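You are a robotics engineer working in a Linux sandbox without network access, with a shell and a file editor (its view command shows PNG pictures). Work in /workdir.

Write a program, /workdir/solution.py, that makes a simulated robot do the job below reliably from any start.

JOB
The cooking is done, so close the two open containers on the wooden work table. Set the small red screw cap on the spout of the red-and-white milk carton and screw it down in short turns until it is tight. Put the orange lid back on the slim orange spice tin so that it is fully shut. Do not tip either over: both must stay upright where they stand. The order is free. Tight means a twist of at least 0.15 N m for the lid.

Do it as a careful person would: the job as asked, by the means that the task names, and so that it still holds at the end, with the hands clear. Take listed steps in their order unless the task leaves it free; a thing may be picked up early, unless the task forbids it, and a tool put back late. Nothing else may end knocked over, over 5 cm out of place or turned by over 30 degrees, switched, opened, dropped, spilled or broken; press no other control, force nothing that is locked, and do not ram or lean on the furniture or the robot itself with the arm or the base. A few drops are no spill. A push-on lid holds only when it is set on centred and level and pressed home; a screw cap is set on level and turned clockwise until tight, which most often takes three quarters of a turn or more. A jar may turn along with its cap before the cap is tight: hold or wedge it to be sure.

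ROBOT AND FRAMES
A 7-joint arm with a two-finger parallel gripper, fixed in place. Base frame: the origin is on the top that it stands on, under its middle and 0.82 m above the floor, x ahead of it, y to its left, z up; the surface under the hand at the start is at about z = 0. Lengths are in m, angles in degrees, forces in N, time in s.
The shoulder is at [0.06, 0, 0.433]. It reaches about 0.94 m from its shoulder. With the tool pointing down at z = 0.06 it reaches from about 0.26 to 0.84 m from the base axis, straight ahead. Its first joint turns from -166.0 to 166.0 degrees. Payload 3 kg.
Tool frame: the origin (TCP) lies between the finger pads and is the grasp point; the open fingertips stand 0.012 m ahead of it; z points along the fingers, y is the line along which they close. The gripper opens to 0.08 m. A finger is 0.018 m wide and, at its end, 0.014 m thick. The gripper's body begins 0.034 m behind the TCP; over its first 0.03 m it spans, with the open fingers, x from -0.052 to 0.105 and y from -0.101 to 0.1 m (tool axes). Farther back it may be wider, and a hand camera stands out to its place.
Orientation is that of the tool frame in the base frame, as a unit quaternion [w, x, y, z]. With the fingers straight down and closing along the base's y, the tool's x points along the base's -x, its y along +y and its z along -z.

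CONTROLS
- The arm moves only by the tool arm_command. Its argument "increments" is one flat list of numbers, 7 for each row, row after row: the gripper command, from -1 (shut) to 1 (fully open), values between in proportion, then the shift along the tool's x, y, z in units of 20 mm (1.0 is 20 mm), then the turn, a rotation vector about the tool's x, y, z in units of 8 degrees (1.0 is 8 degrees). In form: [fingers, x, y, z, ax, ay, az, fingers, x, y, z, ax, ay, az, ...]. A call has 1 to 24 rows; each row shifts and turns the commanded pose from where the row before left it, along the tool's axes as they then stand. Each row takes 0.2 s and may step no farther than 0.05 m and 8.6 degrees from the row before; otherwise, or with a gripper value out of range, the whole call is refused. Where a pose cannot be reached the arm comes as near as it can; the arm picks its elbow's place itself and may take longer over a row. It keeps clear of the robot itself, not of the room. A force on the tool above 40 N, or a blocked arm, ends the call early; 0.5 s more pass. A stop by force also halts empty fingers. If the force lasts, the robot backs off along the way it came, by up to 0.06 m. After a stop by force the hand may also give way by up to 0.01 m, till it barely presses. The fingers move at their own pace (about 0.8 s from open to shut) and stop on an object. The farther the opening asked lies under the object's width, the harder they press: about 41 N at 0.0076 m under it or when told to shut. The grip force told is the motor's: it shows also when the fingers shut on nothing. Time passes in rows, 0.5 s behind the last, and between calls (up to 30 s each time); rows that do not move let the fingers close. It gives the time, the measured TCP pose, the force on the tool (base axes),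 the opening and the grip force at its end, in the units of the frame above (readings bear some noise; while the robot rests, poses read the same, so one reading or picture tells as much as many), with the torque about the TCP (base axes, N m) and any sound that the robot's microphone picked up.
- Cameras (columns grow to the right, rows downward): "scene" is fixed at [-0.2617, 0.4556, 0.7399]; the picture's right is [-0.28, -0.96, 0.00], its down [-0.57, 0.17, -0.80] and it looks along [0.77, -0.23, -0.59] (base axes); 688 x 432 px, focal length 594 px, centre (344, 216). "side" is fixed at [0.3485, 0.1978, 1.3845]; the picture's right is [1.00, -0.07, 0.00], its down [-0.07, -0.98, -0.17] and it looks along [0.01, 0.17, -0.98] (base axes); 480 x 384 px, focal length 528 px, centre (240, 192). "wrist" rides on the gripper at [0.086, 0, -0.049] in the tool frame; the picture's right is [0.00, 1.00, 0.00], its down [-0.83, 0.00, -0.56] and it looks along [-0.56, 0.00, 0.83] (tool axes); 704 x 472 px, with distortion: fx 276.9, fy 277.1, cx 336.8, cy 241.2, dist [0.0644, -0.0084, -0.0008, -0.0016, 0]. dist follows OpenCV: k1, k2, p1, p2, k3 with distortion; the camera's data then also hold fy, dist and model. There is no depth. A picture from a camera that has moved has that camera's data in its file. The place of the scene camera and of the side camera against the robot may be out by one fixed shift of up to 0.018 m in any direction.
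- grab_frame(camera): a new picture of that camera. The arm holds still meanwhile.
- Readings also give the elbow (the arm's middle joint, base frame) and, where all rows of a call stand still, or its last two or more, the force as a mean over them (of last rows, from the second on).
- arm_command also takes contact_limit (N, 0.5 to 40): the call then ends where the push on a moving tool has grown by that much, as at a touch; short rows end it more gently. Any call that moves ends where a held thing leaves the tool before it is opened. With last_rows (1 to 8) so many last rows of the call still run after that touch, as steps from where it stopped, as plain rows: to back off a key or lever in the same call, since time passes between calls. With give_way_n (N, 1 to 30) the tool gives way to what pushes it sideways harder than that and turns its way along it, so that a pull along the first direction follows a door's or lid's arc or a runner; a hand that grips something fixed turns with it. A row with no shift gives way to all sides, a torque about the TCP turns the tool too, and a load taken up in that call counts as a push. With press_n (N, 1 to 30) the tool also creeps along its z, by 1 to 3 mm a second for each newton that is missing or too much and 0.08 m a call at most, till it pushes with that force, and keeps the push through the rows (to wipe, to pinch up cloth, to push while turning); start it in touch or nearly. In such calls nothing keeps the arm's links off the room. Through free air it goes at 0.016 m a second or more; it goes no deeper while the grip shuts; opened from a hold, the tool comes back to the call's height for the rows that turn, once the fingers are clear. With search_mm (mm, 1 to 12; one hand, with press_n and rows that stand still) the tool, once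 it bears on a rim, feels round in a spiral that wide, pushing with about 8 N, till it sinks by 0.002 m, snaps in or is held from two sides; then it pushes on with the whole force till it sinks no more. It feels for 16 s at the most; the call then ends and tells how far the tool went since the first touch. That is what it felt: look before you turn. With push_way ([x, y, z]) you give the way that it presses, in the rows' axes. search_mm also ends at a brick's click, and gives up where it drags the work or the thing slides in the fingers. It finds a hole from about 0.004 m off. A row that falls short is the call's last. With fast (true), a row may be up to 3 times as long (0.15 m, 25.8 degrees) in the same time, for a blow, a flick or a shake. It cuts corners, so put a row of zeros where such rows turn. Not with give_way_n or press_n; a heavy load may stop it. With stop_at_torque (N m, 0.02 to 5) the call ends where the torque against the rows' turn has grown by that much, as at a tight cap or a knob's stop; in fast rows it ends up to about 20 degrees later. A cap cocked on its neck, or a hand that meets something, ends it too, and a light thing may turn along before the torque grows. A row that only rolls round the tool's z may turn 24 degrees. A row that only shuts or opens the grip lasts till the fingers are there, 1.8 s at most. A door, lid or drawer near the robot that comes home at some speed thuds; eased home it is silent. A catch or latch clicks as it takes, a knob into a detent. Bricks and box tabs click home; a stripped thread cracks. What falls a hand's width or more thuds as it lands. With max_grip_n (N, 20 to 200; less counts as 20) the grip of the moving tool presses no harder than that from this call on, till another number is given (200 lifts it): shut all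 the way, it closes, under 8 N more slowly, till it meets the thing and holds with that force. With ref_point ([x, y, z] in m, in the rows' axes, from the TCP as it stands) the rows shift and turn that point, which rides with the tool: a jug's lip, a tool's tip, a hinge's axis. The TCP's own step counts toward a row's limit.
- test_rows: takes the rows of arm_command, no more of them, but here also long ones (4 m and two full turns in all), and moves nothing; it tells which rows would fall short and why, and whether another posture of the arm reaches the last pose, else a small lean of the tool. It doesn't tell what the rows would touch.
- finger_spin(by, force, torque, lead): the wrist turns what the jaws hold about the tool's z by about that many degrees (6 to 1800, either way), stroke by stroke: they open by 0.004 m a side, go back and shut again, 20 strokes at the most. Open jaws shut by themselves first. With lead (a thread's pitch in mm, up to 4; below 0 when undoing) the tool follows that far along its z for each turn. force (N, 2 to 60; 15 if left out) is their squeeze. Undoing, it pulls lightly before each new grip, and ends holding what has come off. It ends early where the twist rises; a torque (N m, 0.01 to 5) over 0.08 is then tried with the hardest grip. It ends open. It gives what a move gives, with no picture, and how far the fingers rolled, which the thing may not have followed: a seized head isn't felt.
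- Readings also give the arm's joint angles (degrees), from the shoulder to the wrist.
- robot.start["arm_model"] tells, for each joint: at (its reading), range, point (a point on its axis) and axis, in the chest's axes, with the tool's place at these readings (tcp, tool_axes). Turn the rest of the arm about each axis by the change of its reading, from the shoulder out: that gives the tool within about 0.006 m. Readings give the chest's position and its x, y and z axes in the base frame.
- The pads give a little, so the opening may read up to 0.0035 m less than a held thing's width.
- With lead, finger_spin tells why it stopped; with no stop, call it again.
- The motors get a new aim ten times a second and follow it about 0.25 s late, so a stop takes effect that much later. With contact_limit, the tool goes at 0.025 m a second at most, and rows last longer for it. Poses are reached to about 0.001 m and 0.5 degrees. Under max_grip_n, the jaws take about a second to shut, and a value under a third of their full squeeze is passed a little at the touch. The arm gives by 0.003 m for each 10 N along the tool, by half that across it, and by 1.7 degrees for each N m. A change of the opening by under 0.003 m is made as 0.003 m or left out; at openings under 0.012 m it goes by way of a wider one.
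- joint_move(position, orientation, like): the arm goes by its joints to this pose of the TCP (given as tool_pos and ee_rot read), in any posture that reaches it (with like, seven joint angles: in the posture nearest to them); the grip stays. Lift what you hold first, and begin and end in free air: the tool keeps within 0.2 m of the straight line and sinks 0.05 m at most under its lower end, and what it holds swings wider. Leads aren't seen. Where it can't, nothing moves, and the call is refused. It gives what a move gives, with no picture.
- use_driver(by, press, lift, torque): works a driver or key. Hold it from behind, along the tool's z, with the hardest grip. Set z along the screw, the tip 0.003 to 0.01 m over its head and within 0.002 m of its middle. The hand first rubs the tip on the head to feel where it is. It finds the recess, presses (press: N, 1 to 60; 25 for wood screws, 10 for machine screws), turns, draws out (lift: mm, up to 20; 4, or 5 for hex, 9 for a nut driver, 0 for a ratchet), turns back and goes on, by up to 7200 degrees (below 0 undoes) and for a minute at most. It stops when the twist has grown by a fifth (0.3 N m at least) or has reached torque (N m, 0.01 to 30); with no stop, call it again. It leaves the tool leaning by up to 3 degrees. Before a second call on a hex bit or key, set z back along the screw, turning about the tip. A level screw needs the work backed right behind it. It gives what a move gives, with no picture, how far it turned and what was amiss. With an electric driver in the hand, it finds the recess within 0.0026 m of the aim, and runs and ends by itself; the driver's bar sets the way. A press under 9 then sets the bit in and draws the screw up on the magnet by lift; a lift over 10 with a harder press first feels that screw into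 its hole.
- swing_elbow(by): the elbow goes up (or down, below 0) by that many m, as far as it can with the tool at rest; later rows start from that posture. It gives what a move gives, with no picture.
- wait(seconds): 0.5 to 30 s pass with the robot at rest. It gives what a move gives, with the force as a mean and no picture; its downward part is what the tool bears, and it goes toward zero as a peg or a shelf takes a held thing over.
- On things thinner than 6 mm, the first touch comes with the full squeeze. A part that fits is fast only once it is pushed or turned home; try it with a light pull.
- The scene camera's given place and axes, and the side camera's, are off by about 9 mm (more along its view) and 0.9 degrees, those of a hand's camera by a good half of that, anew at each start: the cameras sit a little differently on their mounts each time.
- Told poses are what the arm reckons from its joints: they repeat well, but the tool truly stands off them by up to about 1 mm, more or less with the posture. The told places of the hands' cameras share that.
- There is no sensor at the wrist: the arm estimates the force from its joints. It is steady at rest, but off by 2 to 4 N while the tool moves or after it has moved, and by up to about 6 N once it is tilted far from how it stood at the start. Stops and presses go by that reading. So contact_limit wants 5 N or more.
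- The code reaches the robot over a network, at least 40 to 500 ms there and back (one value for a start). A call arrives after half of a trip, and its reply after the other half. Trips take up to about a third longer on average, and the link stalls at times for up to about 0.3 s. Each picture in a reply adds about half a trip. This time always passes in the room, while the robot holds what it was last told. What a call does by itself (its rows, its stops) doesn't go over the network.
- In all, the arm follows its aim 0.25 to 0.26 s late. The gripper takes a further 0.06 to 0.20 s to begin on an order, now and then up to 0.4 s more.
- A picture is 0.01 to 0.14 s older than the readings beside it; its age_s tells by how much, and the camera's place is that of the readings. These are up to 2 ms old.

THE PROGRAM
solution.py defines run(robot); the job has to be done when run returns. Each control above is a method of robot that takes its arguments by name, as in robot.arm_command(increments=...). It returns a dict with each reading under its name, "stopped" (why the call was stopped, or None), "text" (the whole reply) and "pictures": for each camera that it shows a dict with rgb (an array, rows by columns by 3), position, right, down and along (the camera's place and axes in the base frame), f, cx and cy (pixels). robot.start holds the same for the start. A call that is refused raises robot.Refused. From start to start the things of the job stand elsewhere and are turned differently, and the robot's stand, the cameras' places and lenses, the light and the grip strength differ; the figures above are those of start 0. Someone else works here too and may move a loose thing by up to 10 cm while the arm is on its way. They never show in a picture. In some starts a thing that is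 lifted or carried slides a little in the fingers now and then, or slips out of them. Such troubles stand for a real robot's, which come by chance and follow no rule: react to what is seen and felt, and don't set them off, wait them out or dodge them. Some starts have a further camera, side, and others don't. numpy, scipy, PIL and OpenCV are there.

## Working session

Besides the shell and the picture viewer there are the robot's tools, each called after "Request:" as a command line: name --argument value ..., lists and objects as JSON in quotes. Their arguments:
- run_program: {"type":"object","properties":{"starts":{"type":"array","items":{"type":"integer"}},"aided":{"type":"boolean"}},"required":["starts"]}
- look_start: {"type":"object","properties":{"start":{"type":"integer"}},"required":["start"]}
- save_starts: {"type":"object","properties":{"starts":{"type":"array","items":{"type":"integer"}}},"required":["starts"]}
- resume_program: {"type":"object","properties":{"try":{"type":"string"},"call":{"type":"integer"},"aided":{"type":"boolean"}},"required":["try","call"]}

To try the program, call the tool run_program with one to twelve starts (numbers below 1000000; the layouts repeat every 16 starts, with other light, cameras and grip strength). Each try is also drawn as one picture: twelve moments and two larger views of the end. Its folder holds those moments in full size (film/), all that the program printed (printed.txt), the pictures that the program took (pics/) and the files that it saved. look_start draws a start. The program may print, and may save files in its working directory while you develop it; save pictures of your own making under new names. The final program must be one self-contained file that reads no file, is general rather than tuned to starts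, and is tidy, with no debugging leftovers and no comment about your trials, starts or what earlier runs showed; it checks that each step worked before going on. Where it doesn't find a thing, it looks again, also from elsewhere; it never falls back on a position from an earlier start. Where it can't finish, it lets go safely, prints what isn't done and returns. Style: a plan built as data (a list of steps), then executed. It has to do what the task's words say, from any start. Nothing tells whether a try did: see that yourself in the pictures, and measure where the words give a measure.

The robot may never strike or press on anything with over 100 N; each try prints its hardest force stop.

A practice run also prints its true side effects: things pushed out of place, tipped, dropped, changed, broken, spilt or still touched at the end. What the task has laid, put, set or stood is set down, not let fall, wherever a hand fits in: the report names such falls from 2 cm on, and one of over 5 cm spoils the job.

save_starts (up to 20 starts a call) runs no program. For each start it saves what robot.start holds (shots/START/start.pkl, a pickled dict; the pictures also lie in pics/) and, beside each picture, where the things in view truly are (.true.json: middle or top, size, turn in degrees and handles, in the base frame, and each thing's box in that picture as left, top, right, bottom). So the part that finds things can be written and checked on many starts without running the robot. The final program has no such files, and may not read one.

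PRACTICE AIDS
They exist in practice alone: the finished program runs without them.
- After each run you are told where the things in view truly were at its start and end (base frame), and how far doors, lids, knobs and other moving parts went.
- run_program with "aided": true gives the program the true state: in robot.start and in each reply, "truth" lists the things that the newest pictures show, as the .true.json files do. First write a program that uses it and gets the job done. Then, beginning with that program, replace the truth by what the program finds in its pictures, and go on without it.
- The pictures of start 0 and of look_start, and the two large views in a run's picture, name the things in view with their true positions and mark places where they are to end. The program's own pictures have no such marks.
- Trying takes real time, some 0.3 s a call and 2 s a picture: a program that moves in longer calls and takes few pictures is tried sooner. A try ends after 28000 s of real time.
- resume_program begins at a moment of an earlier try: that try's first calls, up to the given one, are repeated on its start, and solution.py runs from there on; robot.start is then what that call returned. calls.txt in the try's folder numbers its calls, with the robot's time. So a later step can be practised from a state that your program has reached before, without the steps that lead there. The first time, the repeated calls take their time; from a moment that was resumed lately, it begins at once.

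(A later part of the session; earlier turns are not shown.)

```bash
cd /workdir && cat src/40_room.py src/50_arm.py
```

```text
# ---------------------------------------------------------------- the arm's build, and room for it

AMPLE_ROOM, LEAST_ROOM = 0.02, 0.003


def tool_axes(yaw, lean):
    """Fingers down, turned by yaw; a lean above 0 dips the camera's side of the hand."""
    return turn("z", yaw) @ np.diag([-1.0, 1.0, -1.0]) @ turn("y", -lean)


def yaw_and_lean(axes, near_yaw):
    yaw = np.degrees(np.arctan2(-axes[0, 1], axes[1, 1]))
    return near_yaw + wrap(yaw - near_yaw, 360), np.degrees(np.arcsin(-axes[2, 0]))


def block(xs, ys, zs):
    """Points on the faces of a box."""
    ticks = [np.linspace(low, high, 2 + int((high - low) / 0.008)) for low, high in (xs, ys, zs)]
    points = np.stack(np.meshgrid(*ticks), -1).reshape(-1, 3)
    return points[np.any((points == points.min(0)) | (points == points.max(0)), axis=1)]


HAND = np.vstack([block((-0.022, 0.022), (-0.101, 0.101), (-0.060, -0.034)),     # body, lower part
                  block((-0.032, 0.032), (-0.104, 0.104), (-0.125, -0.060)),     # body, upper part
                  block((-0.052, -0.030), (-0.017, 0.017), (-0.081, -0.044)),    # box on its back
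                  block((0.030, 0.080), (-0.007, 0.007), (-0.097, -0.065)),      # camera's stalk
                  block((0.075, 0.108), (-0.016, 0.016), (-0.081, -0.048)),      # camera
                  block((-0.045, 0.045), (-0.045, 0.090), (-0.160, -0.108))])    # last link


def hand_points(pose, opening):
    half = opening / 2
    fingers = [block((-0.010, 0.010), sides, (-0.034, 0.012)) for sides in ((half, half + 0.022), (-half - 0.022, -half))]
    return pose[:3] + np.vstack([HAND, *fingers]) @ tool_axes(*pose[3:]).T


class Build:
    """The arm's kinematics, and balls that cover its wrist and forearm."""

    def __init__(self, reading):
        model = reading["arm_model"]
        chest, chest_axes = np.array(reading["chest position"]), np.array(reading["chest axes"])
        self.rest, self.range = np.array(model["at"]), np.array(model["range"]) + [2.0, -2.0]
        self.pivots = chest + np.array(model["point"]) @ chest_axes
        self.axes = unit(np.array(model["axis"]) @ chest_axes)
        self.tcp = chest + np.array(model["tcp"]) @ chest_axes
        self.tool = (np.array(model["tool_axes"]) @ chest_axes).T
        wrist, (forearm, side, roll) = self.pivots[5], self.axes[4:]
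        neck = self.tcp + roll * np.dot(wrist - self.tcp, roll)
        self.balls = [(4, wrist + a * forearm + b * side, radius) for a, b, radius in (
            (0.0, 0.0, 0.056), (0.0, 0.04, 0.056), (0.0, 0.08, 0.054), (-0.06, 0.085, 0.045),
            (-0.12, 0.07, 0.045), (-0.18, 0.04, 0.055), (-0.24, 0.0, 0.065))]
        self.balls += [(5, neck + a * roll, 0.052) for a in (-0.04, 0.0, 0.04)] + [(5, (wrist + neck) / 2, 0.056)]

    def links(self, joints):
        """How each link is turned and shifted from where it was at the model's readings."""
        turns = Rotation.from_rotvec(self.axes * (joints - self.rest)[:, None], degrees=True).as_matrix()
        axes, shift, frames = np.eye(3), np.zeros(3), []
        for own, pivot in zip(turns, self.pivots):
            axes, shift = axes @ own, shift + axes @ (pivot - own @ pivot)
            frames.append((axes, shift))
        return frames

    def solve(self, joints, pose, locked=()):
        """The joints for a pose that lie nearest to these, or None if there are none."""
        goal = tool_axes(*pose[3:])
        for _ in range(30):
            frames = self.links(joints)
            tcp = frames[-1][0] @ self.tcp + frames[-1][1]
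            error = np.r_[pose[:3] - tcp, Rotation.from_matrix(goal @ (frames[-1][0] @ self.tool).T).as_rotvec()]
            if np.linalg.norm(error) < 0.002:
                return joints if np.all((joints > self.range[:, 0]) & (joints < self.range[:, 1])) else None
            spins = np.array([axes @ axis for (axes, _), axis in zip(frames, self.axes)])
            arms = tcp - np.array([axes @ pivot + shift for (axes, shift), pivot in zip(frames, self.pivots)])
            slopes = np.c_[np.cross(spins, arms), spins].T
            slopes[:, list(locked)] = 0
            step = np.degrees(slopes.T @ np.linalg.solve(slopes @ slopes.T + 1e-4 * np.eye(6), error))
            joints = joints + step * min(1.0, 15 / np.abs(step).max())
        return None

    def follow(self, poses):
        """The joints at each of these poses, with the elbow up at the first; None if one is out of reach."""
        bearing = azimuth(poses[0])
        joints = self.solve(np.array([bearing, 10, 0, 125, 0, 45, bearing - poses[0][3]]), poses[0], locked=(2,))
        stops = [joints]
        for start, goal in zip(poses, poses[1:]):
            for pose in line(start, goal, 0.03, 12.0):
                if joints is not None:
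                    joints = self.solve(joints, pose)
            stops.append(joints)
        return None if joints is None else stops

    def ball_places(self, joints):
        frames = self.links(joints)
        return (np.array([frames[link][0] @ centre + frames[link][1] for link, centre, _ in self.balls]),
                np.array([radius for _, _, radius in self.balls]))


def line(start, goal, step=0.04, angle=8.0):
    """Poses from start (left out) to goal, no farther apart than step and angle, in an arc round the base."""
    first, last = (np.r_[np.hypot(*pose[:2]), np.radians(azimuth(pose)), pose[2:]] for pose in (start, goal))
    way = (last - first) * [1, max(first[0], last[0]), 1, 1, 1]
    count = int(np.ceil(max(1, np.linalg.norm(way[:3]) / step, np.linalg.norm(way[3:]) / angle)))
    polar = np.linspace(first, last, count + 1)[1:]
    return np.c_[polar[:, 0] * np.cos(polar[:, 1]), polar[:, 0] * np.sin(polar[:, 1]), polar[:, 2:]]


@dataclass
class Table:
    """What is known to stand on the table."""
    feet: dict = field(default_factory=dict)
    seen_from: dict = field(default_factory=dict)   # the distance from which each foot was measured
    heading: float = 0.0                            # the carton's turn
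    clutter: dict = field(default_factory=dict)     # the points last seen around each thing
    columns: cKDTree = None

    def update(self, kind, foot, camera):
        """Take a new measure of a thing, unless it only confirms one from nearer by; gives whether it was taken."""
        distance = np.linalg.norm(camera - foot - SHAPES[kind].height * UP)
        known = kind in self.feet and apart(foot, self.feet[kind]) < 0.015
        if known and distance > max(self.seen_from[kind], 0.36) + 0.03:
            return False
        self.feet[kind], self.seen_from[kind] = foot * [1, 1, 0], distance
        return True

    def gap_to(self, kind, points):
        shape, offset = SHAPES[kind], points - self.feet[kind] * [1, 1, 0]
        if kind == "carton":
            level = np.linalg.norm(np.maximum(np.abs(offset @ turn("z", self.heading))[:, :2] - shape.radius - 0.002, 0), axis=1)
        else:
            level = np.maximum(np.linalg.norm(offset[:, :2], axis=1) - shape.radius, 0)
        return np.hypot(level, np.maximum(offset[:, 2] - shape.height, 0))

    def map_clutter(self, around, points):
        """Keep these points, but for those on the job's own things, as columns that reach down to the table."""
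        self.clutter[around] = np.unique(np.round(points / 0.004), axis=0) * 0.004
        for kind in self.feet:
            self.clutter = {key: kept[self.gap_to(kind, kept) > 0.015] for key, kept in self.clutter.items()}
        tops = np.vstack(list(self.clutter.values()))
        stacked = np.vstack([(tops - depth * UP)[tops[:, 2] > depth] for depth in np.arange(0, 0.22, 0.008)])
        self.columns = cKDTree(np.unique(np.round(stacked / 0.004), axis=0) * 0.004) if len(stacked) else None

    def room(self, points, radii=0.0, besides=()):
        """The least gap between balls around these points and the things on the table, up to what is ample."""
        gaps = [self.gap_to(kind, points) for kind in self.feet if kind not in besides]
        if np.any(radii):
            gaps.append(points[:, 2])
        least = min([np.min(gap - radii) for gap in gaps] + [AMPLE_ROOM])
        if least > 0 and self.columns is not None:
            gaps = self.columns.query(points, distance_upper_bound=np.max(radii) + least + 0.002)[0] - 0.002
            least = min(least, np.min(gaps - radii))
        return least

    def gap_along(self, foot, camera):
        """How near the line of sight to a flat part passes by the carton or the tin."""
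        sight = np.linspace(foot + 0.007 * UP, camera, 60)
        return min([self.gap_to(kind, sight).min() for kind in ("carton", "tin") if kind in self.feet], default=1.0)


# ---------------------------------------------------------------- moving

TRAVEL = 0.27       # the tool crosses the table at this height or above
TOUCH = 6.0         # a push of this size counts as a touch
GIVE = 0.00025      # the tool is sent this much lower for each newton of push that is missing


def raised(pose, by):
    return pose + np.array([0.0, 0.0, by, 0.0, 0.0])


def at_height(pose, z):
    return raised(pose, z - pose[2])


def toward_middle(pose):
    """The level shift that brings a pose into the middle of the reach, where the hand can turn and lean any way."""
    radius = np.hypot(*pose[:2])
    return np.r_[pose[:2] * (np.clip(radius, 0.46, 0.70) / radius - 1), 0.0, 0.0, 0.0]


def yaws_at(place, sweep=0.0, step=2.5):
    """The yaws over a place from which the wrist's range allows a clockwise turn by `sweep`."""
    return azimuth(place) + np.arange(sweep - 95.0, 196.0, step)


class Arm:
    """Sends the tool through poses of the base frame. `pose` is where it was sent, `seen` where a look found it."""

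    def __init__(self, robot):
        self.robot, self.build, self.reading = robot, Build(robot.start), robot.start
        self.pose, self.seen, self.axes = np.zeros(5), np.zeros(5), np.eye(3)
        self.opening, self.mount, self.unloaded, self.sounds = 0.08, np.zeros(6), 0.0, []
        self.look()

    def look(self):
        """Take a picture; where the tool stands off by more than the arm's resolution, reckon from there."""
        reply = self.robot.grab_frame(camera="wrist")
        self.sounds.append(str(reply.get("heard", "")))
        view = View(reply["pictures"]["wrist"], self.mount)
        (place, axes), joints = view.tool(), self.reading["joint angles"]
        self.seen = np.r_[place, yaw_and_lean(axes, joints[0] + joints[2] - joints[6])]
        shifted, sunk = apart(self.seen, self.pose) > 0.0009, abs(place[2] - self.pose[2]) > 0.0007
        turned = Rotation.from_matrix(axes @ self.axes.T).magnitude() > np.radians(0.7)
        self.pose = np.where([shifted, shifted, sunk, turned, turned], self.seen, self.pose)
        self.axes = axes if turned else self.axes
        return view

    def send(self, poses, **options):
        """Go through the poses, one row each; False if the arm stopped on its way."""
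        for first in range(0, len(poses), 24):
            rows = []
            for pose in poses[first:first + 24]:
                axes = tool_axes(*pose[3:])
                rows += [self.opening / 0.04 - 1, *((pose - self.pose)[:3] @ self.axes / 0.02),
                         *(Rotation.from_matrix(self.axes.T @ axes).as_rotvec(degrees=True) / 8)]
                self.pose, self.axes = pose, axes
            self.reading = self.robot.arm_command(increments=[round(float(x), 5) for x in rows], **options)
            self.sounds.append(str(self.reading.get("heard", "")))
            if self.reading["stopped"] or np.linalg.norm(self.reading["tool_pos"] - self.pose[:3]) > 0.008:
                say("   stopped:", (self.reading["stopped"] or self.reading["text"].split("elbow")[1])[:150], self.reading["tool_pos"], self.pose, self.reading["wrist_force"]) #D
                self.look()
                return False
        return True

    def go_through(self, poses, **options):
        if not self.send(poses, **options):
            raise Trouble(f"the arm did not get there: {self.reading['stopped'] or 'out of reach'}")

    def go(self, goal, step=0.04, angle=8.0, rests=0, **options):
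        self.go_through([*line(self.pose, goal, step, angle), *[goal] * rests], **options)

    def take_posture(self):
        """With the tool at rest, bring the arm into the posture that the plans take it to have."""
        stops, joints = self.build.follow([self.pose]), np.array(self.reading["joint angles"])
        if stops and np.abs(stops[0] - joints).max() > 3.0:
            x, y, z, w = Rotation.from_matrix(self.axes).as_quat().tolist()
            say("   posture from", joints, "to", stops[0].round(1), self.pose, self.reading["t"]) #D
            self.reading = self.robot.joint_move(position=self.pose[:3].tolist(), orientation=[w, x, y, z],
                                                 like=stops[0].tolist())
            self.look()
            say("   posture now", self.reading["joint angles"], self.seen, self.reading["t"], self.reading["stopped"]) #D

    def travel(self, goal):
        """Go up, across and down to a pose."""
        if self.pose[2] < TRAVEL - 0.003:
            self.go(at_height(self.pose, TRAVEL), 0.025)
        way = [self.pose, at_height(goal, max(goal[2], TRAVEL))]
        if not self.build.follow(way):
            way[1:1] = [pose + toward_middle(pose) for pose in way]
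        for pose in way[1:]:
            self.go(pose)
        self.take_posture()
        if goal[2] < TRAVEL:
            self.go(goal, 0.025)

    def joints_at(self, goal, *further):
        """The joints after travelling to a pose and at further ones; None where out of reach."""
        stops = self.build.follow([at_height(goal, max(goal[2], TRAVEL)), goal, *further])
        return stops and stops[1:]

    def within_reach(self, *poses):
        """Poses to look from, shifted together as far as it takes to reach them; None if that does not help."""
        for by in (0.0, 0.02, 0.04, 0.06, 0.08):
            shifted = [pose + by * unit(toward_middle(poses[0])) for pose in poses]
            if self.joints_at(*shifted):
                return shifted
        return None

    def settle(self, goal):
        """Come to a pose nearby as exactly as the arm can, and take the force there for no push."""
        for _ in range(3):
            self.go(goal, 0.01, rests=2)
            self.look()
            if apart(self.seen, goal) < 0.0007:
                break
            self.pose = np.r_[0.4 * goal[:2] + 0.6 * self.seen[:2], self.pose[2:]]
        self.unloaded += self.push()

    def push(self):
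        return self.reading.get("mean force", self.reading["wrist_force"])[2] - self.unloaded

    def lower(self, by):
        """Go straight down slowly, or till something is touched."""
        self.send(line(self.pose, raised(self.pose, -by), 0.0007), contact_limit=TOUCH)
        return self.look()

    def bear(self, force, goal):
        """Turn and shift sideways to a pose, going down or up so as to push with a force."""
        missing = force - self.push()
        depth = GIVE * np.clip(missing, -12.0, 7.0) * (abs(missing) > 1.5)
        self.go(at_height(goal, self.pose[2] - depth), angle=5.0, rests=2)
        return self.look()

    def press(self, force, goal):
        """Bring the push up or down to a force."""
        for _ in range(8):
            view = self.bear(force, goal)
            if abs(force - self.push()) < 2.5:
                break
        return view

    def grip(self, opening):
        self.opening = opening
        self.send([self.pose], max_grip_n=200)
        return self.reading["gripper_width"]
```

```bash
cd /workdir && sed -n 1,360p src/60_job.py
```

```text
# ---------------------------------------------------------------- the job

class Stage(IntEnum):
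    """How far a part has come."""
    UNKNOWN = 0
    CAMERA_READY = 1
    LOOSE = 2
    UPRIGHT = 3
    IN_THE_OPEN = 4
    HELD = 5
    SET_ON = 6
    SQUARE = 7
    HOME = 8
    CHECKED = 9


@dataclass(frozen=True)
class Closure:
    """How a part goes on its container."""
    container: str
    set_on: float       # height of the part's underside when it is set on
    home: float         # and when it is closed
    tilt: float         # at which it hooks over the rim
    play: float         # how far off centre it may sit
    edge_shows: bool    # whether its lower edge stands out against the container
    hides_rim: float    # the height on the part at which its colour hides the container's bare rim
    agreement: float    # the least share of its outline that fits a picture when it sits squarely


CLOSURES = {"cap": Closure("carton", 0.1935, 0.191, 10.0, 0.00002, True, 0.004, 0.6),
            "lid": Closure("tin", 0.097, 0.096, 0.0, 0.0006, False, 0.011, 0.3)}
LEANS = (0.0, 8.0, -8.0, 14.0, -14.0, 20.0, -20.0, 25.0, -25.0, 27.0, 30.0, -35.0, -45.0)
TIPS = ((33.0, -57.0), (30.0, -40.0))       # the hand's leans before and after each tip that turns a part over
STROKES = (100.0, 80.0, 60.0)       # the hand's turn with one grip on the cap, as its reach allows
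CAP_PRESS = 23.0                    # under it the table holds the carton with over 0.2 N m
LID_PRESS = 20.0
NUDGES = 0.0018 * np.array([[0, 0, 0], [1, 0, 0], [-1, 0, 0], [0, 1, 0], [0, -1, 0]])
HOOK = ((0.0025, 0.006, 1), (0.0025, 0.0, 1), (-0.0012, -0.0005, 1), (-0.0003, -0.002, 0))
# the part's way over the rim: its shift toward its low side, its height over the rim and its share of the tilt


def fingertip_depth(lean):
    """How far the fingers' lowest edge lies under the grasp point."""
    return 0.012 * np.cos(np.radians(lean)) + 0.009 * np.sin(np.radians(abs(lean)))


def grasp(kind, lean, lift=0.0015):
    """A hold: the part's foot in the tool's axes, and the lean at which the part is level.

    The fingers point at the part's middle and end `lift` above its underside.
    """
    middle = SHAPES[kind].height / 2
    above = lift + fingertip_depth(lean) - middle
    return np.r_[above / np.cos(np.radians(lean)) * UP - middle * tool_axes(0.0, lean)[2], lean]


def centred(hold):
    """A hold as it is once the fingers have shut."""
    return hold * [1, 0, 1, 1]


def pose_for(hold, foot, yaw, tilt=0.0):
    """The pose at which a part in this hold has its foot at a place, and is level but for the tilt."""
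    return np.r_[foot - tool_axes(yaw, hold[3] + tilt) @ hold[:3], yaw, hold[3] + tilt]


def swing(middle, yaw, leans, reach, count=13):
    """Poses from one lean to another, in which the fingers point at a place that lies `reach` ahead of them."""
    return [np.r_[middle - reach * tool_axes(yaw, lean)[:, 2], yaw, lean] for lean in np.linspace(*leans, count)]


def wide_for(kind, off_centre=0.0):
    """The opening with which the fingers pass by a part."""
    return min(2 * (SHAPES[kind].radius + abs(off_centre)) + 0.018, 0.08)


def rise_in_fingers(view, kind, hold, cant=0.0):
    """How far above this hold the part between the fingers shows, if canted so far; gives that and the agreement."""
    place, axes = view.tool()
    level = axes @ tool_axes(0.0, hold[3]).T
    canted = level @ turn("x", cant)
    foot = place + axes @ hold[:3] + (level - canted) @ UP * SHAPES[kind].height / 2
    return measure_height(view, kind, foot, canted, (0.003, 0.0, -0.003, -0.006), 0.0002)


class Job:
    def __init__(self, robot):
        self.arm, self.table = Arm(robot), Table()
        views = [View(picture) for picture in robot.start["pictures"].values()]
        self.hints = {kind: likely_places(views, kind) for kind in SHAPES}
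        self.stage = dict.fromkeys(CLOSURES, Stage.UNKNOWN)
        self.calibrated = False
        self.overhead = {}          # the latest pictures from above each thing
        self.hold = None            # of the part in the fingers
        self.taken_from = None      # its foot and the yaw when it was picked up

    # ------------------------------------------------------------ finding

    def note(self, view):
        """Update the places of the open containers and loose parts that a picture shows; gives their kinds."""
        kinds = [closure.container for part, closure in CLOSURES.items() if self.stage[part] < Stage.SET_ON]
        kinds += [part for part in CLOSURES if self.stage[part] < Stage.HELD]
        return [kind for kind in kinds if self.recognise(view, kind)]

    def recognise(self, view, kind):
        for score, guess in spot(view, kind):
            if score < 0.4 or (kind in CLOSURES and self.table.gap_along(guess, view.camera()[0]) == 0):
                say("   (weak", kind, round(score, 2), err(kind, guess), ")") if near_truth(kind, guess) else None #D
                continue
            foot, _, agreement = measure(view, kind, guess, 0.0001 if self.calibrated else 0.005)
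            say("   recognise", kind, round(score, 2), foot, round(agreement, 2), err(kind, foot)) #D
            expected = kind in self.table.feet and apart(foot, self.table.feet[kind]) < 0.015
            if agreement + score / 2 > (0.75 if expected else 0.9):
                if self.table.update(kind, foot, view.camera()[0]) and kind == "carton":
                    self.table.heading = carton_heading(view, foot)[0]
                return True
        return False

    def lose(self, kind, near):
        self.table.feet.pop(kind, None)
        self.hints[kind].insert(0, near)

    def find(self, kind):
        """Where a thing stands. Looks from high up: toward each hint of it, then from bearings to either side."""
        hints = self.hints[kind][:3] or [self.arm.pose]
        outlooks = [(azimuth(place), np.clip(np.hypot(*place[:2]), 0.38, 0.48)) for place in hints]
        outlooks += [(np.clip(outlooks[0][0] + by, -30, 90), 0.40) for by in (25, 50, -25, -50)]
        for bearing, radius in outlooks:
            pose = np.r_[turn("z", bearing) @ [radius, 0.0, 0.42], bearing, -10.0]
            if kind not in self.table.feet and self.arm.joints_at(pose):
                say("  look for", kind, "from", pose) #D
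                self.arm.travel(pose)
                self.note(self.arm.look())
        if kind not in self.table.feet:
            raise Trouble(f"the {kind} is nowhere to be seen")
        return self.table.feet[kind]

    def look_down_on(self, kind):
        """Three pictures side by side from above a thing, at the handiest yaw from which nothing hides it."""
        foot, steps = self.table.feet[kind], ((0.02, 0.02, 0), (0.02, -0.02, 0), (-0.02, -0.02, 0))

        def cost(yaw):
            camera = foot + 0.30 * UP + tool_axes(yaw, -10.0) @ (CAMERA_PLACE + [0.03, 0, 0])
            hidden = kind in CLOSURES and self.table.gap_along(foot, camera) < 0.015
            return 1000 * hidden + abs(yaw - self.arm.pose[3]) + 2 * max(0, abs(yaw - azimuth(foot) - 20) - 70)

        for yaw in sorted(yaws_at(foot, step=5.0), key=cost):
            poses = self.arm.within_reach(*[np.r_[foot + 0.30 * UP + turn("z", yaw) @ step, yaw, -10.0] for step in steps])
            if poses:
                self.arm.travel(poses[0])
                views = [self.arm.look()]
                for pose in poses[1:]:
                    self.arm.go(pose)
                    views.append(self.arm.look())
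                return views
        raise Trouble(f"the {kind} is out of reach")

    def survey(self, kind):
        """Find a thing and map what stands around it."""
        for _ in range(4):
            foot = self.find(kind)
            views = self.look_down_on(kind)
            if not any(kind in self.note(view) for view in views[::-1]):
                self.lose(kind, foot)
            elif apart(foot, self.table.feet[kind]) < 0.025:
                self.overhead[kind] = views
                self.table.map_clutter(kind, relief(views))
                return self.table.feet[kind]
        raise Trouble(f"the {kind} does not show from above where it seemed to be")

    def survey_container(self, kind):
        self.survey(CLOSURES[kind].container)

    def hover_over(self, pose):
        """Travel to above a pose, and see that nothing has been moved since the way down to it was planned."""
        planned = dict(self.table.feet)
        self.arm.travel(at_height(pose, TRAVEL))
        for kind in self.note(self.arm.look()):
            if kind in planned and apart(planned[kind], self.table.feet[kind]) > 0.015:
                self.table.clutter.pop(kind, None)
                raise Trouble(f"the {kind} has been moved")

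    def measure_close(self, view, kind):
        """Measure a thing that should be right under the hand."""
        foot, agreement = measure_around(view, SHAPES[kind].circles, SHAPES[kind].colour, self.table.feet[kind])
        say("   close", kind, foot, round(agreement, 2), err(kind, foot), "tool", self.arm.seen) #D
        if agreement < 0.25 or apart(foot, self.table.feet[kind]) > (0.006 if kind in CLOSURES else 0.015):
            self.table.clutter.pop(kind, None)
            raise Trouble(f"the {kind} is no longer where it was")
        self.table.update(kind, foot, view.camera()[0])
        return foot

    def calibrate_camera(self, _):
        """Look at the carton's spout from all round and from several heights, to learn how the hand's camera sits."""
        if self.calibrated:
            return
        arm, foot, seen = self.arm, self.find("carton"), []
        arm.opening = 0.08
        for yaw, height in ((5.0, 0.33), (-60.0, 0.235), (30.0, 0.27), (120.0, 0.225), (75.0, 0.30)):
            for pose in arm.within_reach(np.r_[foot[:2], height, azimuth(foot) + yaw, 0.0]) or ():
                arm.go(pose) if seen else arm.travel(pose)
                view = arm.look()
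                guesses = [foot] + [guess for _, guess in spot(view, "carton", foot, 0.025, 1)]
                _, edges, agreement = max((measure(view, "carton", guess, 0.005) for guess in guesses),
                                          key=lambda fit: fit[2])
                say("   spout", _, agreement) #D
                if agreement > 0.5:
                    seen.append(edges)
            if not seen:
                break
        if len(seen) >= 4:
            mount, (foot,) = calibrate(arm.mount, [(foot, seen)])
            misfits = [np.median(np.abs(edges.misfit(foot, mount=mount))) for edges in seen]
            say("   calibrated", mount[:3] * 1000, np.degrees(mount[3:]), np.array(misfits), foot, err("carton", foot)) #D
            if max(misfits) < 1.2:
                arm.mount, self.table.feet["carton"], self.calibrated = mount, foot * [1, 1, 0], True
                return
        self.lose("carton", foot)
        raise Trouble("the looks at the spout do not agree")

    # ------------------------------------------------------------ choosing

    def room_for_hand(self, way, opening, besides):
        return self.table.room(np.vstack([hand_points(pose, opening) for pose in way]), besides=besides)

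    def room_for_arm(self, way):
        """The room of wrist and forearm along a way; none where it is out of reach."""
        stops = self.arm.joints_at(*way)
        return min(self.table.room(*self.arm.build.ball_places(joints)) for joints in stops) if stops else 0.0

    def has_room(self, way, kind):
        return self.room_for_hand(way, wide_for(kind), (kind,)) >= LEAST_ROOM and self.room_for_arm(way) >= LEAST_ROOM

    def best_yaw(self, way_at, yaws, opening, besides):
        """The yaw at which a way (a list of poses) leaves most room for hand and arm; gives (room, yaw)."""
        handiest = np.mean(yaws) - 20
        choices = [(self.room_for_hand(way_at(yaw), opening, besides), 1e-5 * abs(yaw - handiest), yaw) for yaw in yaws]
        best_room, best_cost, best_yaw = 0.0, 0.0, handiest
        for room, cost, yaw in sorted(choices, key=lambda choice: choice[1] - choice[0]):
            if room - cost > best_room - best_cost:
                room = min(room, self.room_for_arm(way_at(yaw)))
            if room - cost > best_room - best_cost:
                best_room, best_cost, best_yaw = room, cost, yaw
        return best_room, best_yaw

    def yaw_on_table(self, kind, hold, foot):
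        return self.best_yaw(lambda yaw: [pose_for(hold, foot, yaw)], yaws_at(foot), wide_for(kind, hold[1]), (kind,))

    def yaw_at_container(self, kind, hold, sweep=0.0):
        """The best yaw with the part on its container, from which the hand can turn clockwise by `sweep`."""
        container = CLOSURES[kind].container
        seat = self.table.feet[container] + CLOSURES[kind].home * UP
        return self.best_yaw(lambda yaw: [pose_for(centred(hold), seat, yaw - by) for by in np.arange(0, sweep + 1, 20)],
                             yaws_at(seat, sweep, 10.0 if sweep else 5.0), wide_for(kind), (kind, container))

    def yaw_for_carrying(self, kind, hold):
        """The best yaw for picking a part up; the room given is that both there and at its container."""
        room, yaw = self.yaw_on_table(kind, hold, self.table.feet[kind])
        return (min(room, self.yaw_at_container(kind, hold)[0]) if room >= LEAST_ROOM else room), yaw

    def yaw_for_turning_over(self, kind, foot):
        middle = foot + SHAPES[kind].radius * UP
        return self.best_yaw(lambda yaw: swing(middle, yaw, TIPS[0], 0.008, 5), yaws_at(foot, step=10.0), wide_for(kind), (kind,))

    def best_hold(self, kind, yaw_for):
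        """The hold that is most upright and has most room by the measure of `yaw_for`; gives (merit, hold, yaw).

        In a tight place the hand may stand off centre: one finger then shoves the part to the middle.
        """
        slack, best = 0.036 - SHAPES[kind].radius, (0.0, None, None)
        for lean in LEANS:
            for off_centre in (0.0, slack, -slack):
                hold = grasp(kind, lean) + [0, off_centre, 0, 0]
                worth = (1 - 0.012 * abs(lean)) * (0.7 if off_centre else 1.0) / AMPLE_ROOM
                room, yaw = yaw_for(hold) if worth * AMPLE_ROOM > best[0] else (0.0, None)
                say("   lean", lean, round(off_centre, 3), "room", round(room, 4), "yaw", round(yaw)) if room > 0 else None #D
                if room >= LEAST_ROOM and worth * room > best[0]:
                    best = (worth * room, hold, yaw)
        return best

    def best_place(self, kind, hold, yaw, room_at):
        """The nearest bare place that is roomier than a part's own by the measure of `room_at`, or None.

        Gives it with the yaw for setting the part down, and whether there is a clear way to it along the table.
        """
        foot = self.table.feet[kind]
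        best_merit, best = room_at(foot), None
        for place in sorted(bare_places([views[0] for views in self.overhead.values()], foot), key=lambda p: apart(p, foot)):
            cost = 0.02 * apart(place, foot)
            if AMPLE_ROOM - cost <= best_merit:
                break
            if self.table.room(place + ring(12, 0.03, 0.015), besides=(kind,)) < AMPLE_ROOM / 2:
                continue
            merit = room_at(place) - cost
            if merit > best_merit:
                way = line(pose_for(hold, foot, yaw), pose_for(centred(hold), place, yaw), 0.015)
                slides = apart(place, foot) < 0.17 and self.has_room(way, kind)
                room, last_yaw = (AMPLE_ROOM, yaw) if slides else self.yaw_on_table(kind, centred(hold), place)
                merit -= 0.004 * (not slides)
                if merit > best_merit and room >= 2 * LEAST_ROOM:
                    best_merit, best = merit, (place, last_yaw, slides)
        return best

    def choose_regrip(self, kind, sweeps):
        """The most upright hold on a part that is set on, with the yaws at which its turn begins and ends."""
        for lean in LEANS:
            hold = grasp(kind, lean, max(0.0015, 0.016 - fingertip_depth(lean)))
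            for sweep in sweeps:
                room, yaw = self.yaw_at_container(kind, hold, sweep)
                if room >= LEAST_ROOM:
                    say("   regrip", lean, sweep, yaw, room) #D
                    return hold, yaw, yaw - sweep
        raise Trouble(f"there is no room for the hand on the {kind}")

    # ------------------------------------------------------------ handling

    def holds(self, kind):
        return self.arm.opening == 0 and abs(self.arm.reading["gripper_width"] - 2 * SHAPES[kind].radius) < 0.004

    def held_foot(self):
        return self.arm.seen[:3] + tool_axes(*self.arm.seen[3:]) @ self.hold[:3]

    def take(self, kind):
        width = self.arm.grip(0.0)
        say("   grip", width, self.arm.reading["gripper_force"]) #D
        if not self.holds(kind):
            self.lose(kind, self.arm.pose[:3])
            raise Trouble(f"the fingers shut to {width:.3f} m, not on the {kind}", Stage.LOOSE)

    def let_go(self, kind):
        self.arm.grip(wide_for(kind))
        self.hold = None

    def seize(self, kind, hold, yaw):
        """Come down on a part that lies on the table, following it by sight, and grip it."""
        arm, foot = self.arm, self.table.feet[kind]
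        say("  grasp", hold, yaw) #D
        arm.opening = wide_for(kind, hold[1])
        self.hover_over(pose_for(hold, foot, yaw))
        for height in (0.12, 0.06, 0.022):
            arm.go(raised(pose_for(hold, foot, yaw), height), 0.02)
            foot = self.measure_close(arm.look(), kind)
        arm.go(pose_for(hold, foot, yaw), 0.004, contact_limit=TOUCH + 2)
        self.measure_close(arm.look(), kind)
        self.take(kind)
        view = arm.look()
        place, axes = view.tool()
        self.hold = centred(np.r_[(foot - place) @ axes, arm.seen[4]])
        say("   hold", self.hold * [1e3, 1e3, 1e3, 1], true_hold(kind, view), arm.reading["joint angles"]) #D
        self.taken_from = self.held_foot() * [1, 1, 0], yaw

    def put_down(self, kind, foot, yaw, way_is_clear=False):
        """Set the part in the fingers on the table; by way of the travel height, unless the way along it is clear."""
        arm = self.arm
        if way_is_clear:
            arm.go(raised(arm.pose, 0.004))
            arm.go(pose_for(self.hold, foot + 0.004 * UP, yaw), 0.012)
        else:
```

```bash
cd /workdir && sed -n 360,720p src/60_job.py
```

```text
        else:
            arm.travel(pose_for(self.hold, foot + 0.012 * UP, yaw))
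        arm.lower(arm.pose[2] - pose_for(self.hold, foot, yaw)[2] + 0.012)
        say("   put down", arm.seen, self.held_foot(), arm.reading["wrist_force"], seat_error(kind)) #D
        if self.held_foot()[2] < -0.009:
            raise Trouble(f"there is no table under the {kind}")
        self.let_go(kind)
        self.stage[kind], self.table.feet[kind] = Stage.LOOSE, foot

    def move_part(self, kind, room_at):
        """Move a part to where it has more room by the measure of `room_at`; False if there is no such place."""
        _, hold, yaw = self.best_hold(kind, lambda hold: self.yaw_on_table(kind, hold, self.table.feet[kind]))
        choice = None if hold is None else self.best_place(kind, hold, yaw, room_at)
        say("  move to", choice) #D
        if choice:
            self.seize(kind, hold, yaw)
            self.stage[kind] = Stage.HELD
            self.put_down(kind, *choice)
        return bool(choice)

    def turn_over(self, kind, yaw):
        """Tip a part up on its edge, take it anew from the other side while it stands there, and tip it on over."""
        arm, shape = self.arm, SHAPES[kind]
        self.seize(kind, grasp(kind, TIPS[0][0]), yaw)
        middle = self.held_foot() + shape.height / 2 * UP
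        on_edge, lifted = (middle * [1, 1, 0] + height * UP for height in (shape.radius, shape.radius + 0.005))
        arm.go_through(swing(lifted, yaw, TIPS[0], np.linalg.norm(middle - arm.seen[:3])))
        arm.lower(0.012)
        say("   on edge", arm.seen, arm.reading["wrist_force"], seat_error(kind), arm.reading["joint angles"]) #D
        arm.grip(2 * shape.radius + 0.007)
        say("   let go", seat_error(kind)) #D
        arm.go_through(swing(on_edge, yaw, (TIPS[0][1], TIPS[1][0]), 0.009))
        say("   swung", seat_error(kind)) #D
        arm.grip(0.0)
        if self.holds(kind):
            arm.go_through(swing(lifted, yaw, TIPS[1], 0.009))
            arm.lower(shape.radius)
            say("   tipped", arm.seen, arm.reading["wrist_force"], seat_error(kind)) #D
        self.let_go(kind)

    def turn_upright(self, kind):
        """Find a part, and see that it lies open side down."""
        for _ in range(6):
            foot = self.survey(kind)
            say("   hollowness", [round(hollowness(view, kind, foot), 2) for view in self.overhead[kind]]) #D
            if np.median([hollowness(view, kind, foot) for view in self.overhead[kind]]) < 0.08:
                return
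            room, yaw = self.yaw_for_turning_over(kind, foot)
            say("   turning room", room, yaw) #D
            if room > 0.7 * AMPLE_ROOM or not self.move_part(kind, lambda place: self.yaw_for_turning_over(kind, place)[0]):
                if room < 2 * LEAST_ROOM:
                    raise Trouble(f"there is no room to turn the {kind} over")
                self.turn_over(kind, yaw)
        raise Trouble(f"the {kind} does not come to lie right side up")

    def bring_into_open(self, kind):
        """Where its surroundings would force a slanted, shallow grip on a part, move it away from them."""
        merit, ideal, _ = self.best_hold(kind, lambda hold: self.yaw_at_container(kind, hold))
        if ideal is None:
            raise Trouble(f"there is no room for the hand at the {CLOSURES[kind].container}")
        if self.best_hold(kind, lambda hold: self.yaw_for_carrying(kind, hold))[0] < 0.85 * merit:
            self.move_part(kind, lambda place: self.yaw_on_table(kind, ideal, place)[0])

    def pick_up(self, kind):
        _, hold, yaw = self.best_hold(kind, lambda hold: self.yaw_for_carrying(kind, hold))
        if hold is None:
            raise Trouble(f"there is no room for the hand at the {kind}")
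        self.seize(kind, hold, yaw)
        self.stage[kind] = Stage.HELD
        del self.table.feet[kind]
        self.arm.go(at_height(self.arm.pose, TRAVEL), 0.02)
        self.follow_hold(self.arm.look(), kind)

    def follow_hold(self, view, kind):
        """See that the part is still square in the fingers, and how far it has slid down in them."""
        if not self.holds(kind):
            raise Trouble(f"the {kind} has slipped out")
        rise, agreement = rise_in_fingers(view, kind, self.hold)
        say("   in hand", round(rise * 1e3, 2), round(agreement, 2), true_hold(kind, view)) #D
        if any(rise_in_fingers(view, kind, self.hold, cant)[1] > max(agreement + 0.25, 0.65) for cant in (-11, 11)):
            raise Trouble(f"the {kind} sits askew in the fingers", Stage.LOOSE)
        if agreement > 0.45 and abs(rise) > 0.0015:
            self.hold = self.hold + np.r_[rise * tool_axes(0.0, self.hold[3])[2], 0.0]
            say("   SLID to", self.hold * [1e3, 1e3, 1e3, 1]) #D

    def hook_on(self, kind, rim, yaw):
        """Bring the part over a rim with one side low, draw that side up to the neck and level it."""
        ways = [[pose_for(self.hold, rim + tool_axes(yaw, 0.0)[:, 0] * np.sign(tilt) * shift + height * UP, yaw, tilt * share)
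                 for shift, height, share in HOOK] for tilt in (CLOSURES[kind].tilt, -CLOSURES[kind].tilt)]
        way = min(ways, key=lambda way: (not self.arm.joints_at(*way), abs(way[0][4])))
        self.arm.settle(way[0])
        for pose in way[1:]:
            self.arm.go(pose, 0.001, 2.0)
        self.arm.look()

    def set_on(self, kind):
        arm, closure = self.arm, CLOSURES[kind]
        container, rim = closure.container, SHAPES[closure.container].height * UP
        foot = self.table.feet[container] if container in self.table.clutter else self.survey(container)
        room, yaw = self.yaw_at_container(kind, self.hold)
        say("  set on: room", room, "yaw", yaw) #D
        if room < LEAST_ROOM:
            raise Trouble(f"there is no room for the hand at the {container}", Stage.LOOSE)
        self.hover_over(pose_for(self.hold, foot, yaw))
        for nudge in NUDGES:
            arm.go(pose_for(self.hold, foot + rim + 0.040 * UP, yaw), 0.015)
            view = arm.look()
            self.follow_hold(view, kind)
            foot = self.measure_close(view, container)
            self.hook_on(kind, foot + rim + turn("z", yaw) @ nudge, yaw)
            view = arm.lower(self.held_foot()[2] - closure.set_on + 0.001)
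            say("   lowered", self.held_foot() - foot, arm.reading["wrist_force"], seat_error(kind), arm.reading["joint angles"]) #D
            sunk = self.holds(kind) and self.held_foot()[2] < closure.set_on + 0.003
            if sunk and (kind == "lid" or self.height_on_container(view, kind) < closure.set_on + 0.0025):
                return
            arm.go(raised(arm.pose, 0.012), 0.004)
        raise Trouble(f"the {kind} does not go onto the {container}", Stage.LOOSE)

    def height_on_container(self, view, kind):
        """How high a part's underside is, taken to be centred on its container; inf if it does not show there."""
        closure = CLOSURES[kind]
        if kind == "cap":
            self.follow_flange(view)
        foot = self.table.feet[closure.container]
        guesses = (SHAPES[closure.container].height, closure.set_on, closure.home)
        height, agreement = measure_height(view, kind, foot, np.eye(3), guesses, closure.play, closure.edge_shows)
        core = view.project(foot + ring(24, 0.72 * SHAPES[kind].radius, height + closure.hides_rim))
        coloured = sample(colour_maps(view)[SHAPES[kind].colour], core[None]).mean()
        say("      underside", round(height, 4), round(agreement, 2), round(coloured, 2), seat_error(kind)) #D
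        return height if agreement > closure.agreement and coloured > 0.25 else np.inf

    def shows_below(self, kind, height):
        """Whether a part shows on its container below a height: from where the hand is, or else from higher up."""
        for _ in range(3):
            if self.height_on_container(self.arm.look(), kind) < height:
                return True
            self.arm.go(raised(self.arm.pose, 0.015), 0.006)
        return False

    def trace_slipped(self, kind):
        """After a slip: a part is first sought on its container if it was over it, else on the table."""
        place = self.arm.pose[:3]
        self.let_go(kind)
        self.lose(kind, place)
        over = apart(place, self.table.feet.get(CLOSURES[kind].container, UP)) < 0.02
        self.stage[kind] = Stage.SET_ON if over else Stage.LOOSE

    # ------------------------------------------------------------ closing

    def follow_flange(self, view):
        """Measure the carton by the flange under its cap; where that fits badly, it may have been drawn aside."""
        known = self.table.feet["carton"]
        fits = [measure_around(view, (FLANGE,), "pale", known)]
        if fits[0][1] < 0.55:
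            fits += [measure_around(view, (FLANGE,), "pale", known + shift) for shift in ring(6, 0.009)]
        good = [fit for fit in fits if fit[1] > (0.3 if apart(fit[0], known) < 0.005 else 0.55)]
        self.table.feet["carton"] = max(good, key=lambda fit: fit[1], default=(known,))[0]
        say("      flange", self.table.feet["carton"], round(max(good, key=lambda fit: fit[1], default=(0, 0))[1], 2), err("carton", self.table.feet["carton"])) #D

    def follow_carton(self, view):
        """Follow the carton by the cap in the fingers or its flange, and by its top; gives its turn since the last look."""
        table = self.table
        if self.hold is None:
            self.follow_flange(view)
        else:
            table.feet["carton"] = self.held_foot() * [1, 1, 0]
        heading, agreement = max((carton_heading(view, table.feet["carton"], near) for near in (table.heading, None)),
                                 key=lambda fit: fit[1])
        say("      heading", round(heading, 1), round(agreement, 2), "tool", self.arm.seen, round(self.arm.push(), 1), self.arm.reading["torque"][2], seat_error("cap")) #D
        if agreement < 0.25:
            raise Trouble("the carton's top is not where it was")
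        change = wrap(heading - table.heading, 90.0)
        table.heading += change
        return change

    def regrip(self, kind, hold, yaw, way_is_clear=False):
        """Grip a part that is on its container, and give whether it was seen to sit squarely there.

        The hand comes by way of the travel height, unless the turn to the yaw is clear.
        """
        arm, closure = self.arm, CLOSURES[kind]

        def seat():
            return pose_for(hold, self.table.feet[closure.container] + closure.home * UP, yaw)

        arm.opening = wide_for(kind)
        arm.go(raised(arm.pose, 0.017), 0.006)
        (arm.go if way_is_clear else arm.travel)(raised(seat(), 0.017))
        square = self.shows_below(kind, closure.set_on + 0.0025)
        if not square:
            arm.opening = wide_for(kind, 0.012)
            arm.go(seat(), 0.004, contact_limit=TOUCH + 2)
        arm.settle(seat())
        self.take(kind)
        self.hold = hold
        return square

    def set_square(self, kind):
        """A part that has left the fingers on its container may lie askew: pinch it to the middle from two sides."""
        if self.hold is not None:
            return
        hold, *yaws = self.choose_regrip(kind, (80.0, 60.0, 40.0, 0.0))
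        for pinch in range(6):
            square = self.regrip(kind, hold, yaws[pinch % 2], way_is_clear=pinch > 0)
            self.let_go(kind)
            say("   pinched", square, seat_error(kind)) #D
            if square and pinch > 0:
                return
        raise Trouble(f"the {kind} stays askew")

    def screw_down(self, kind):
        """Turn the cap in strokes, pressing the carton onto the table, till the carton slides round with the hand."""
        arm, heading, step = self.arm, self.table.heading, 20.0
        self.let_go(kind)
        hold, first_yaw, last_yaw = self.choose_regrip(kind, STROKES)
        lowest = FLANGE[1] + 0.0015 + fingertip_depth(hold[3])
        for stroke in range(12):
            self.regrip(kind, hold, first_yaw, way_is_clear=stroke > 0)
            foot, yaw, along = self.table.feet["carton"], first_yaw, 0
            self.follow_carton(arm.press(CAP_PRESS, pose_for(hold, foot, yaw)))
            while along < 3 and yaw - step > last_yaw - 1 and arm.seen[2] > lowest:
                yaw -= step
                followed = -self.follow_carton(arm.bear(CAP_PRESS, pose_for(hold, foot, yaw)))
                along = along + (arm.push() > CAP_PRESS - 3) if followed > 0.7 * step else 0
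                say("    step", step, "followed", round(followed, 1), "along", along) #D
                step = 7.0 if followed > 0.15 * step else 20.0
            self.follow_carton(arm.press(1.0, pose_for(hold, foot, yaw)))
            if abs(heading - self.table.heading) > 5:       # unloaded, the carton turns back with the cap
                arm.go(at_height(pose_for(hold, foot, yaw + heading - self.table.heading), arm.pose[2]), angle=5.0)
                self.table.heading = heading
                self.follow_carton(arm.look())
            self.let_go(kind)
            if along == 3:
                return
        raise Trouble("the cap does not get tight")

    def press_home(self, kind):
        """Press the lid down; where it does not snap, ease off and try a little to each side."""
        arm = self.arm
        if self.hold is None:
            self.regrip(kind, *self.choose_regrip(kind, (0.0,))[:2])
        middle = arm.pose
        for nudge in NUDGES:
            pose = middle + np.r_[turn("z", middle[3]) @ nudge, 0.0, 0.0]
            arm.go(at_height(pose, arm.pose[2]), 0.002)
            arm.press(LID_PRESS, pose)
            say("    press", arm.seen, arm.push(), seat_error(kind)) #D
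            arm.press(1.0, pose)
            if any("snap" in sound for sound in arm.sounds):
                self.let_go(kind)
                return
            if not self.holds(kind):
                raise Trouble("the lid has slipped out", Stage.SET_ON)
            arm.go(raised(arm.pose, 0.002))
        arm.go(at_height(middle, arm.pose[2]), 0.002)
        raise Trouble("the lid does not snap on", Stage.SET_ON)

    def check_closed(self, kind):
        self.arm.go(raised(self.arm.pose, 0.017), 0.006)
        if not self.shows_below(kind, CLOSURES[kind].home + 0.0013):
            raise Trouble(f"the {kind} stands too high", Stage.SQUARE)

    def withdraw(self, kind, back_to=None):
        """Take the hand up and away. A part that is being carried stays in it, unless the work goes back further."""
        arm = self.arm
        arm.look()
        if self.stage[kind] == Stage.HELD and not self.holds(kind):
            self.trace_slipped(kind)
        elif back_to is not None:
            if self.stage[kind] == Stage.HELD:
                self.put_down(kind, *self.taken_from)
            self.stage[kind] = min(self.stage[kind], back_to)
        if self.stage[kind] != Stage.HELD and arm.opening == 0:
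            self.let_go(kind)
        if arm.pose[2] < TRAVEL:
            arm.send(line(arm.pose, at_height(arm.pose, TRAVEL + 0.03), 0.02))


# ---------------------------------------------------------------- the plan

@dataclass(frozen=True)
class Step:
    part: str
    task: str
    action: Callable
    gives: Stage


PLAN = [
    Step("cap", "calibrate the hand's camera", Job.calibrate_camera, Stage.CAMERA_READY),
    Step("cap", "find the carton", Job.survey_container, Stage.LOOSE),
    Step("cap", "see that the cap lies right side up", Job.turn_upright, Stage.UPRIGHT),
    Step("cap", "bring the cap into the open", Job.bring_into_open, Stage.IN_THE_OPEN),
    Step("cap", "pick up the cap", Job.pick_up, Stage.HELD),
    Step("cap", "set the cap on the spout", Job.set_on, Stage.SET_ON),
    Step("cap", "see that the cap sits squarely", Job.set_square, Stage.SQUARE),
    Step("cap", "screw the cap tight", Job.screw_down, Stage.HOME),
    Step("cap", "check the cap", Job.check_closed, Stage.CHECKED),
    Step("lid", "calibrate the hand's camera", Job.calibrate_camera, Stage.CAMERA_READY),
    Step("lid", "find the tin", Job.survey_container, Stage.LOOSE),
    Step("lid", "see that the lid lies right side up", Job.turn_upright, Stage.UPRIGHT),
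    Step("lid", "bring the lid into the open", Job.bring_into_open, Stage.IN_THE_OPEN),
    Step("lid", "pick up the lid", Job.pick_up, Stage.HELD),
    Step("lid", "set the lid on the tin", Job.set_on, Stage.SET_ON),
    Step("lid", "see that the lid sits squarely", Job.set_square, Stage.SQUARE),
    Step("lid", "press the lid home", Job.press_home, Stage.HOME),
    Step("lid", "check the lid", Job.check_closed, Stage.CHECKED),
]
ATTEMPTS = 8


def work_on(job, part, troubles):
    """Do a part's remaining steps; after a trouble, gives the stage to go back to, or None to go on from there."""
    for step in PLAN:
        if step.part == part and job.stage[part] < step.gives:
            say("STEP", step.task, job.arm.reading["t"]) #D
            try:
                step.action(job, part)
            except troubles as trouble:
                print(f"Could not {step.task}: {trouble}")
                return Stage.LOOSE if step.gives <= Stage.HELD else getattr(trouble, "back_to", None)
            job.stage[part] = step.gives
    return None


def clear_hand(job, part, back_to, troubles):
    for _ in range(3):
        try:
            job.withdraw(part, back_to)
            return
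        except troubles as trouble:
            print(f"Could not take the hand away: {trouble}")


def run(robot):
    job, troubles = Job(robot), (Trouble, robot.Refused)
    for part in CLOSURES:
        for attempts_left in reversed(range(ATTEMPTS)):
            back_to = work_on(job, part, troubles)
            clear_hand(job, part, back_to if attempts_left else job.stage[part], troubles)
            if job.stage[part] == Stage.CHECKED:
                break
    undone = [step.task for step in PLAN if job.stage[step.part] < step.gives]
    print("Not done: " + "; ".join(undone) if undone else "Both containers are closed.")
```

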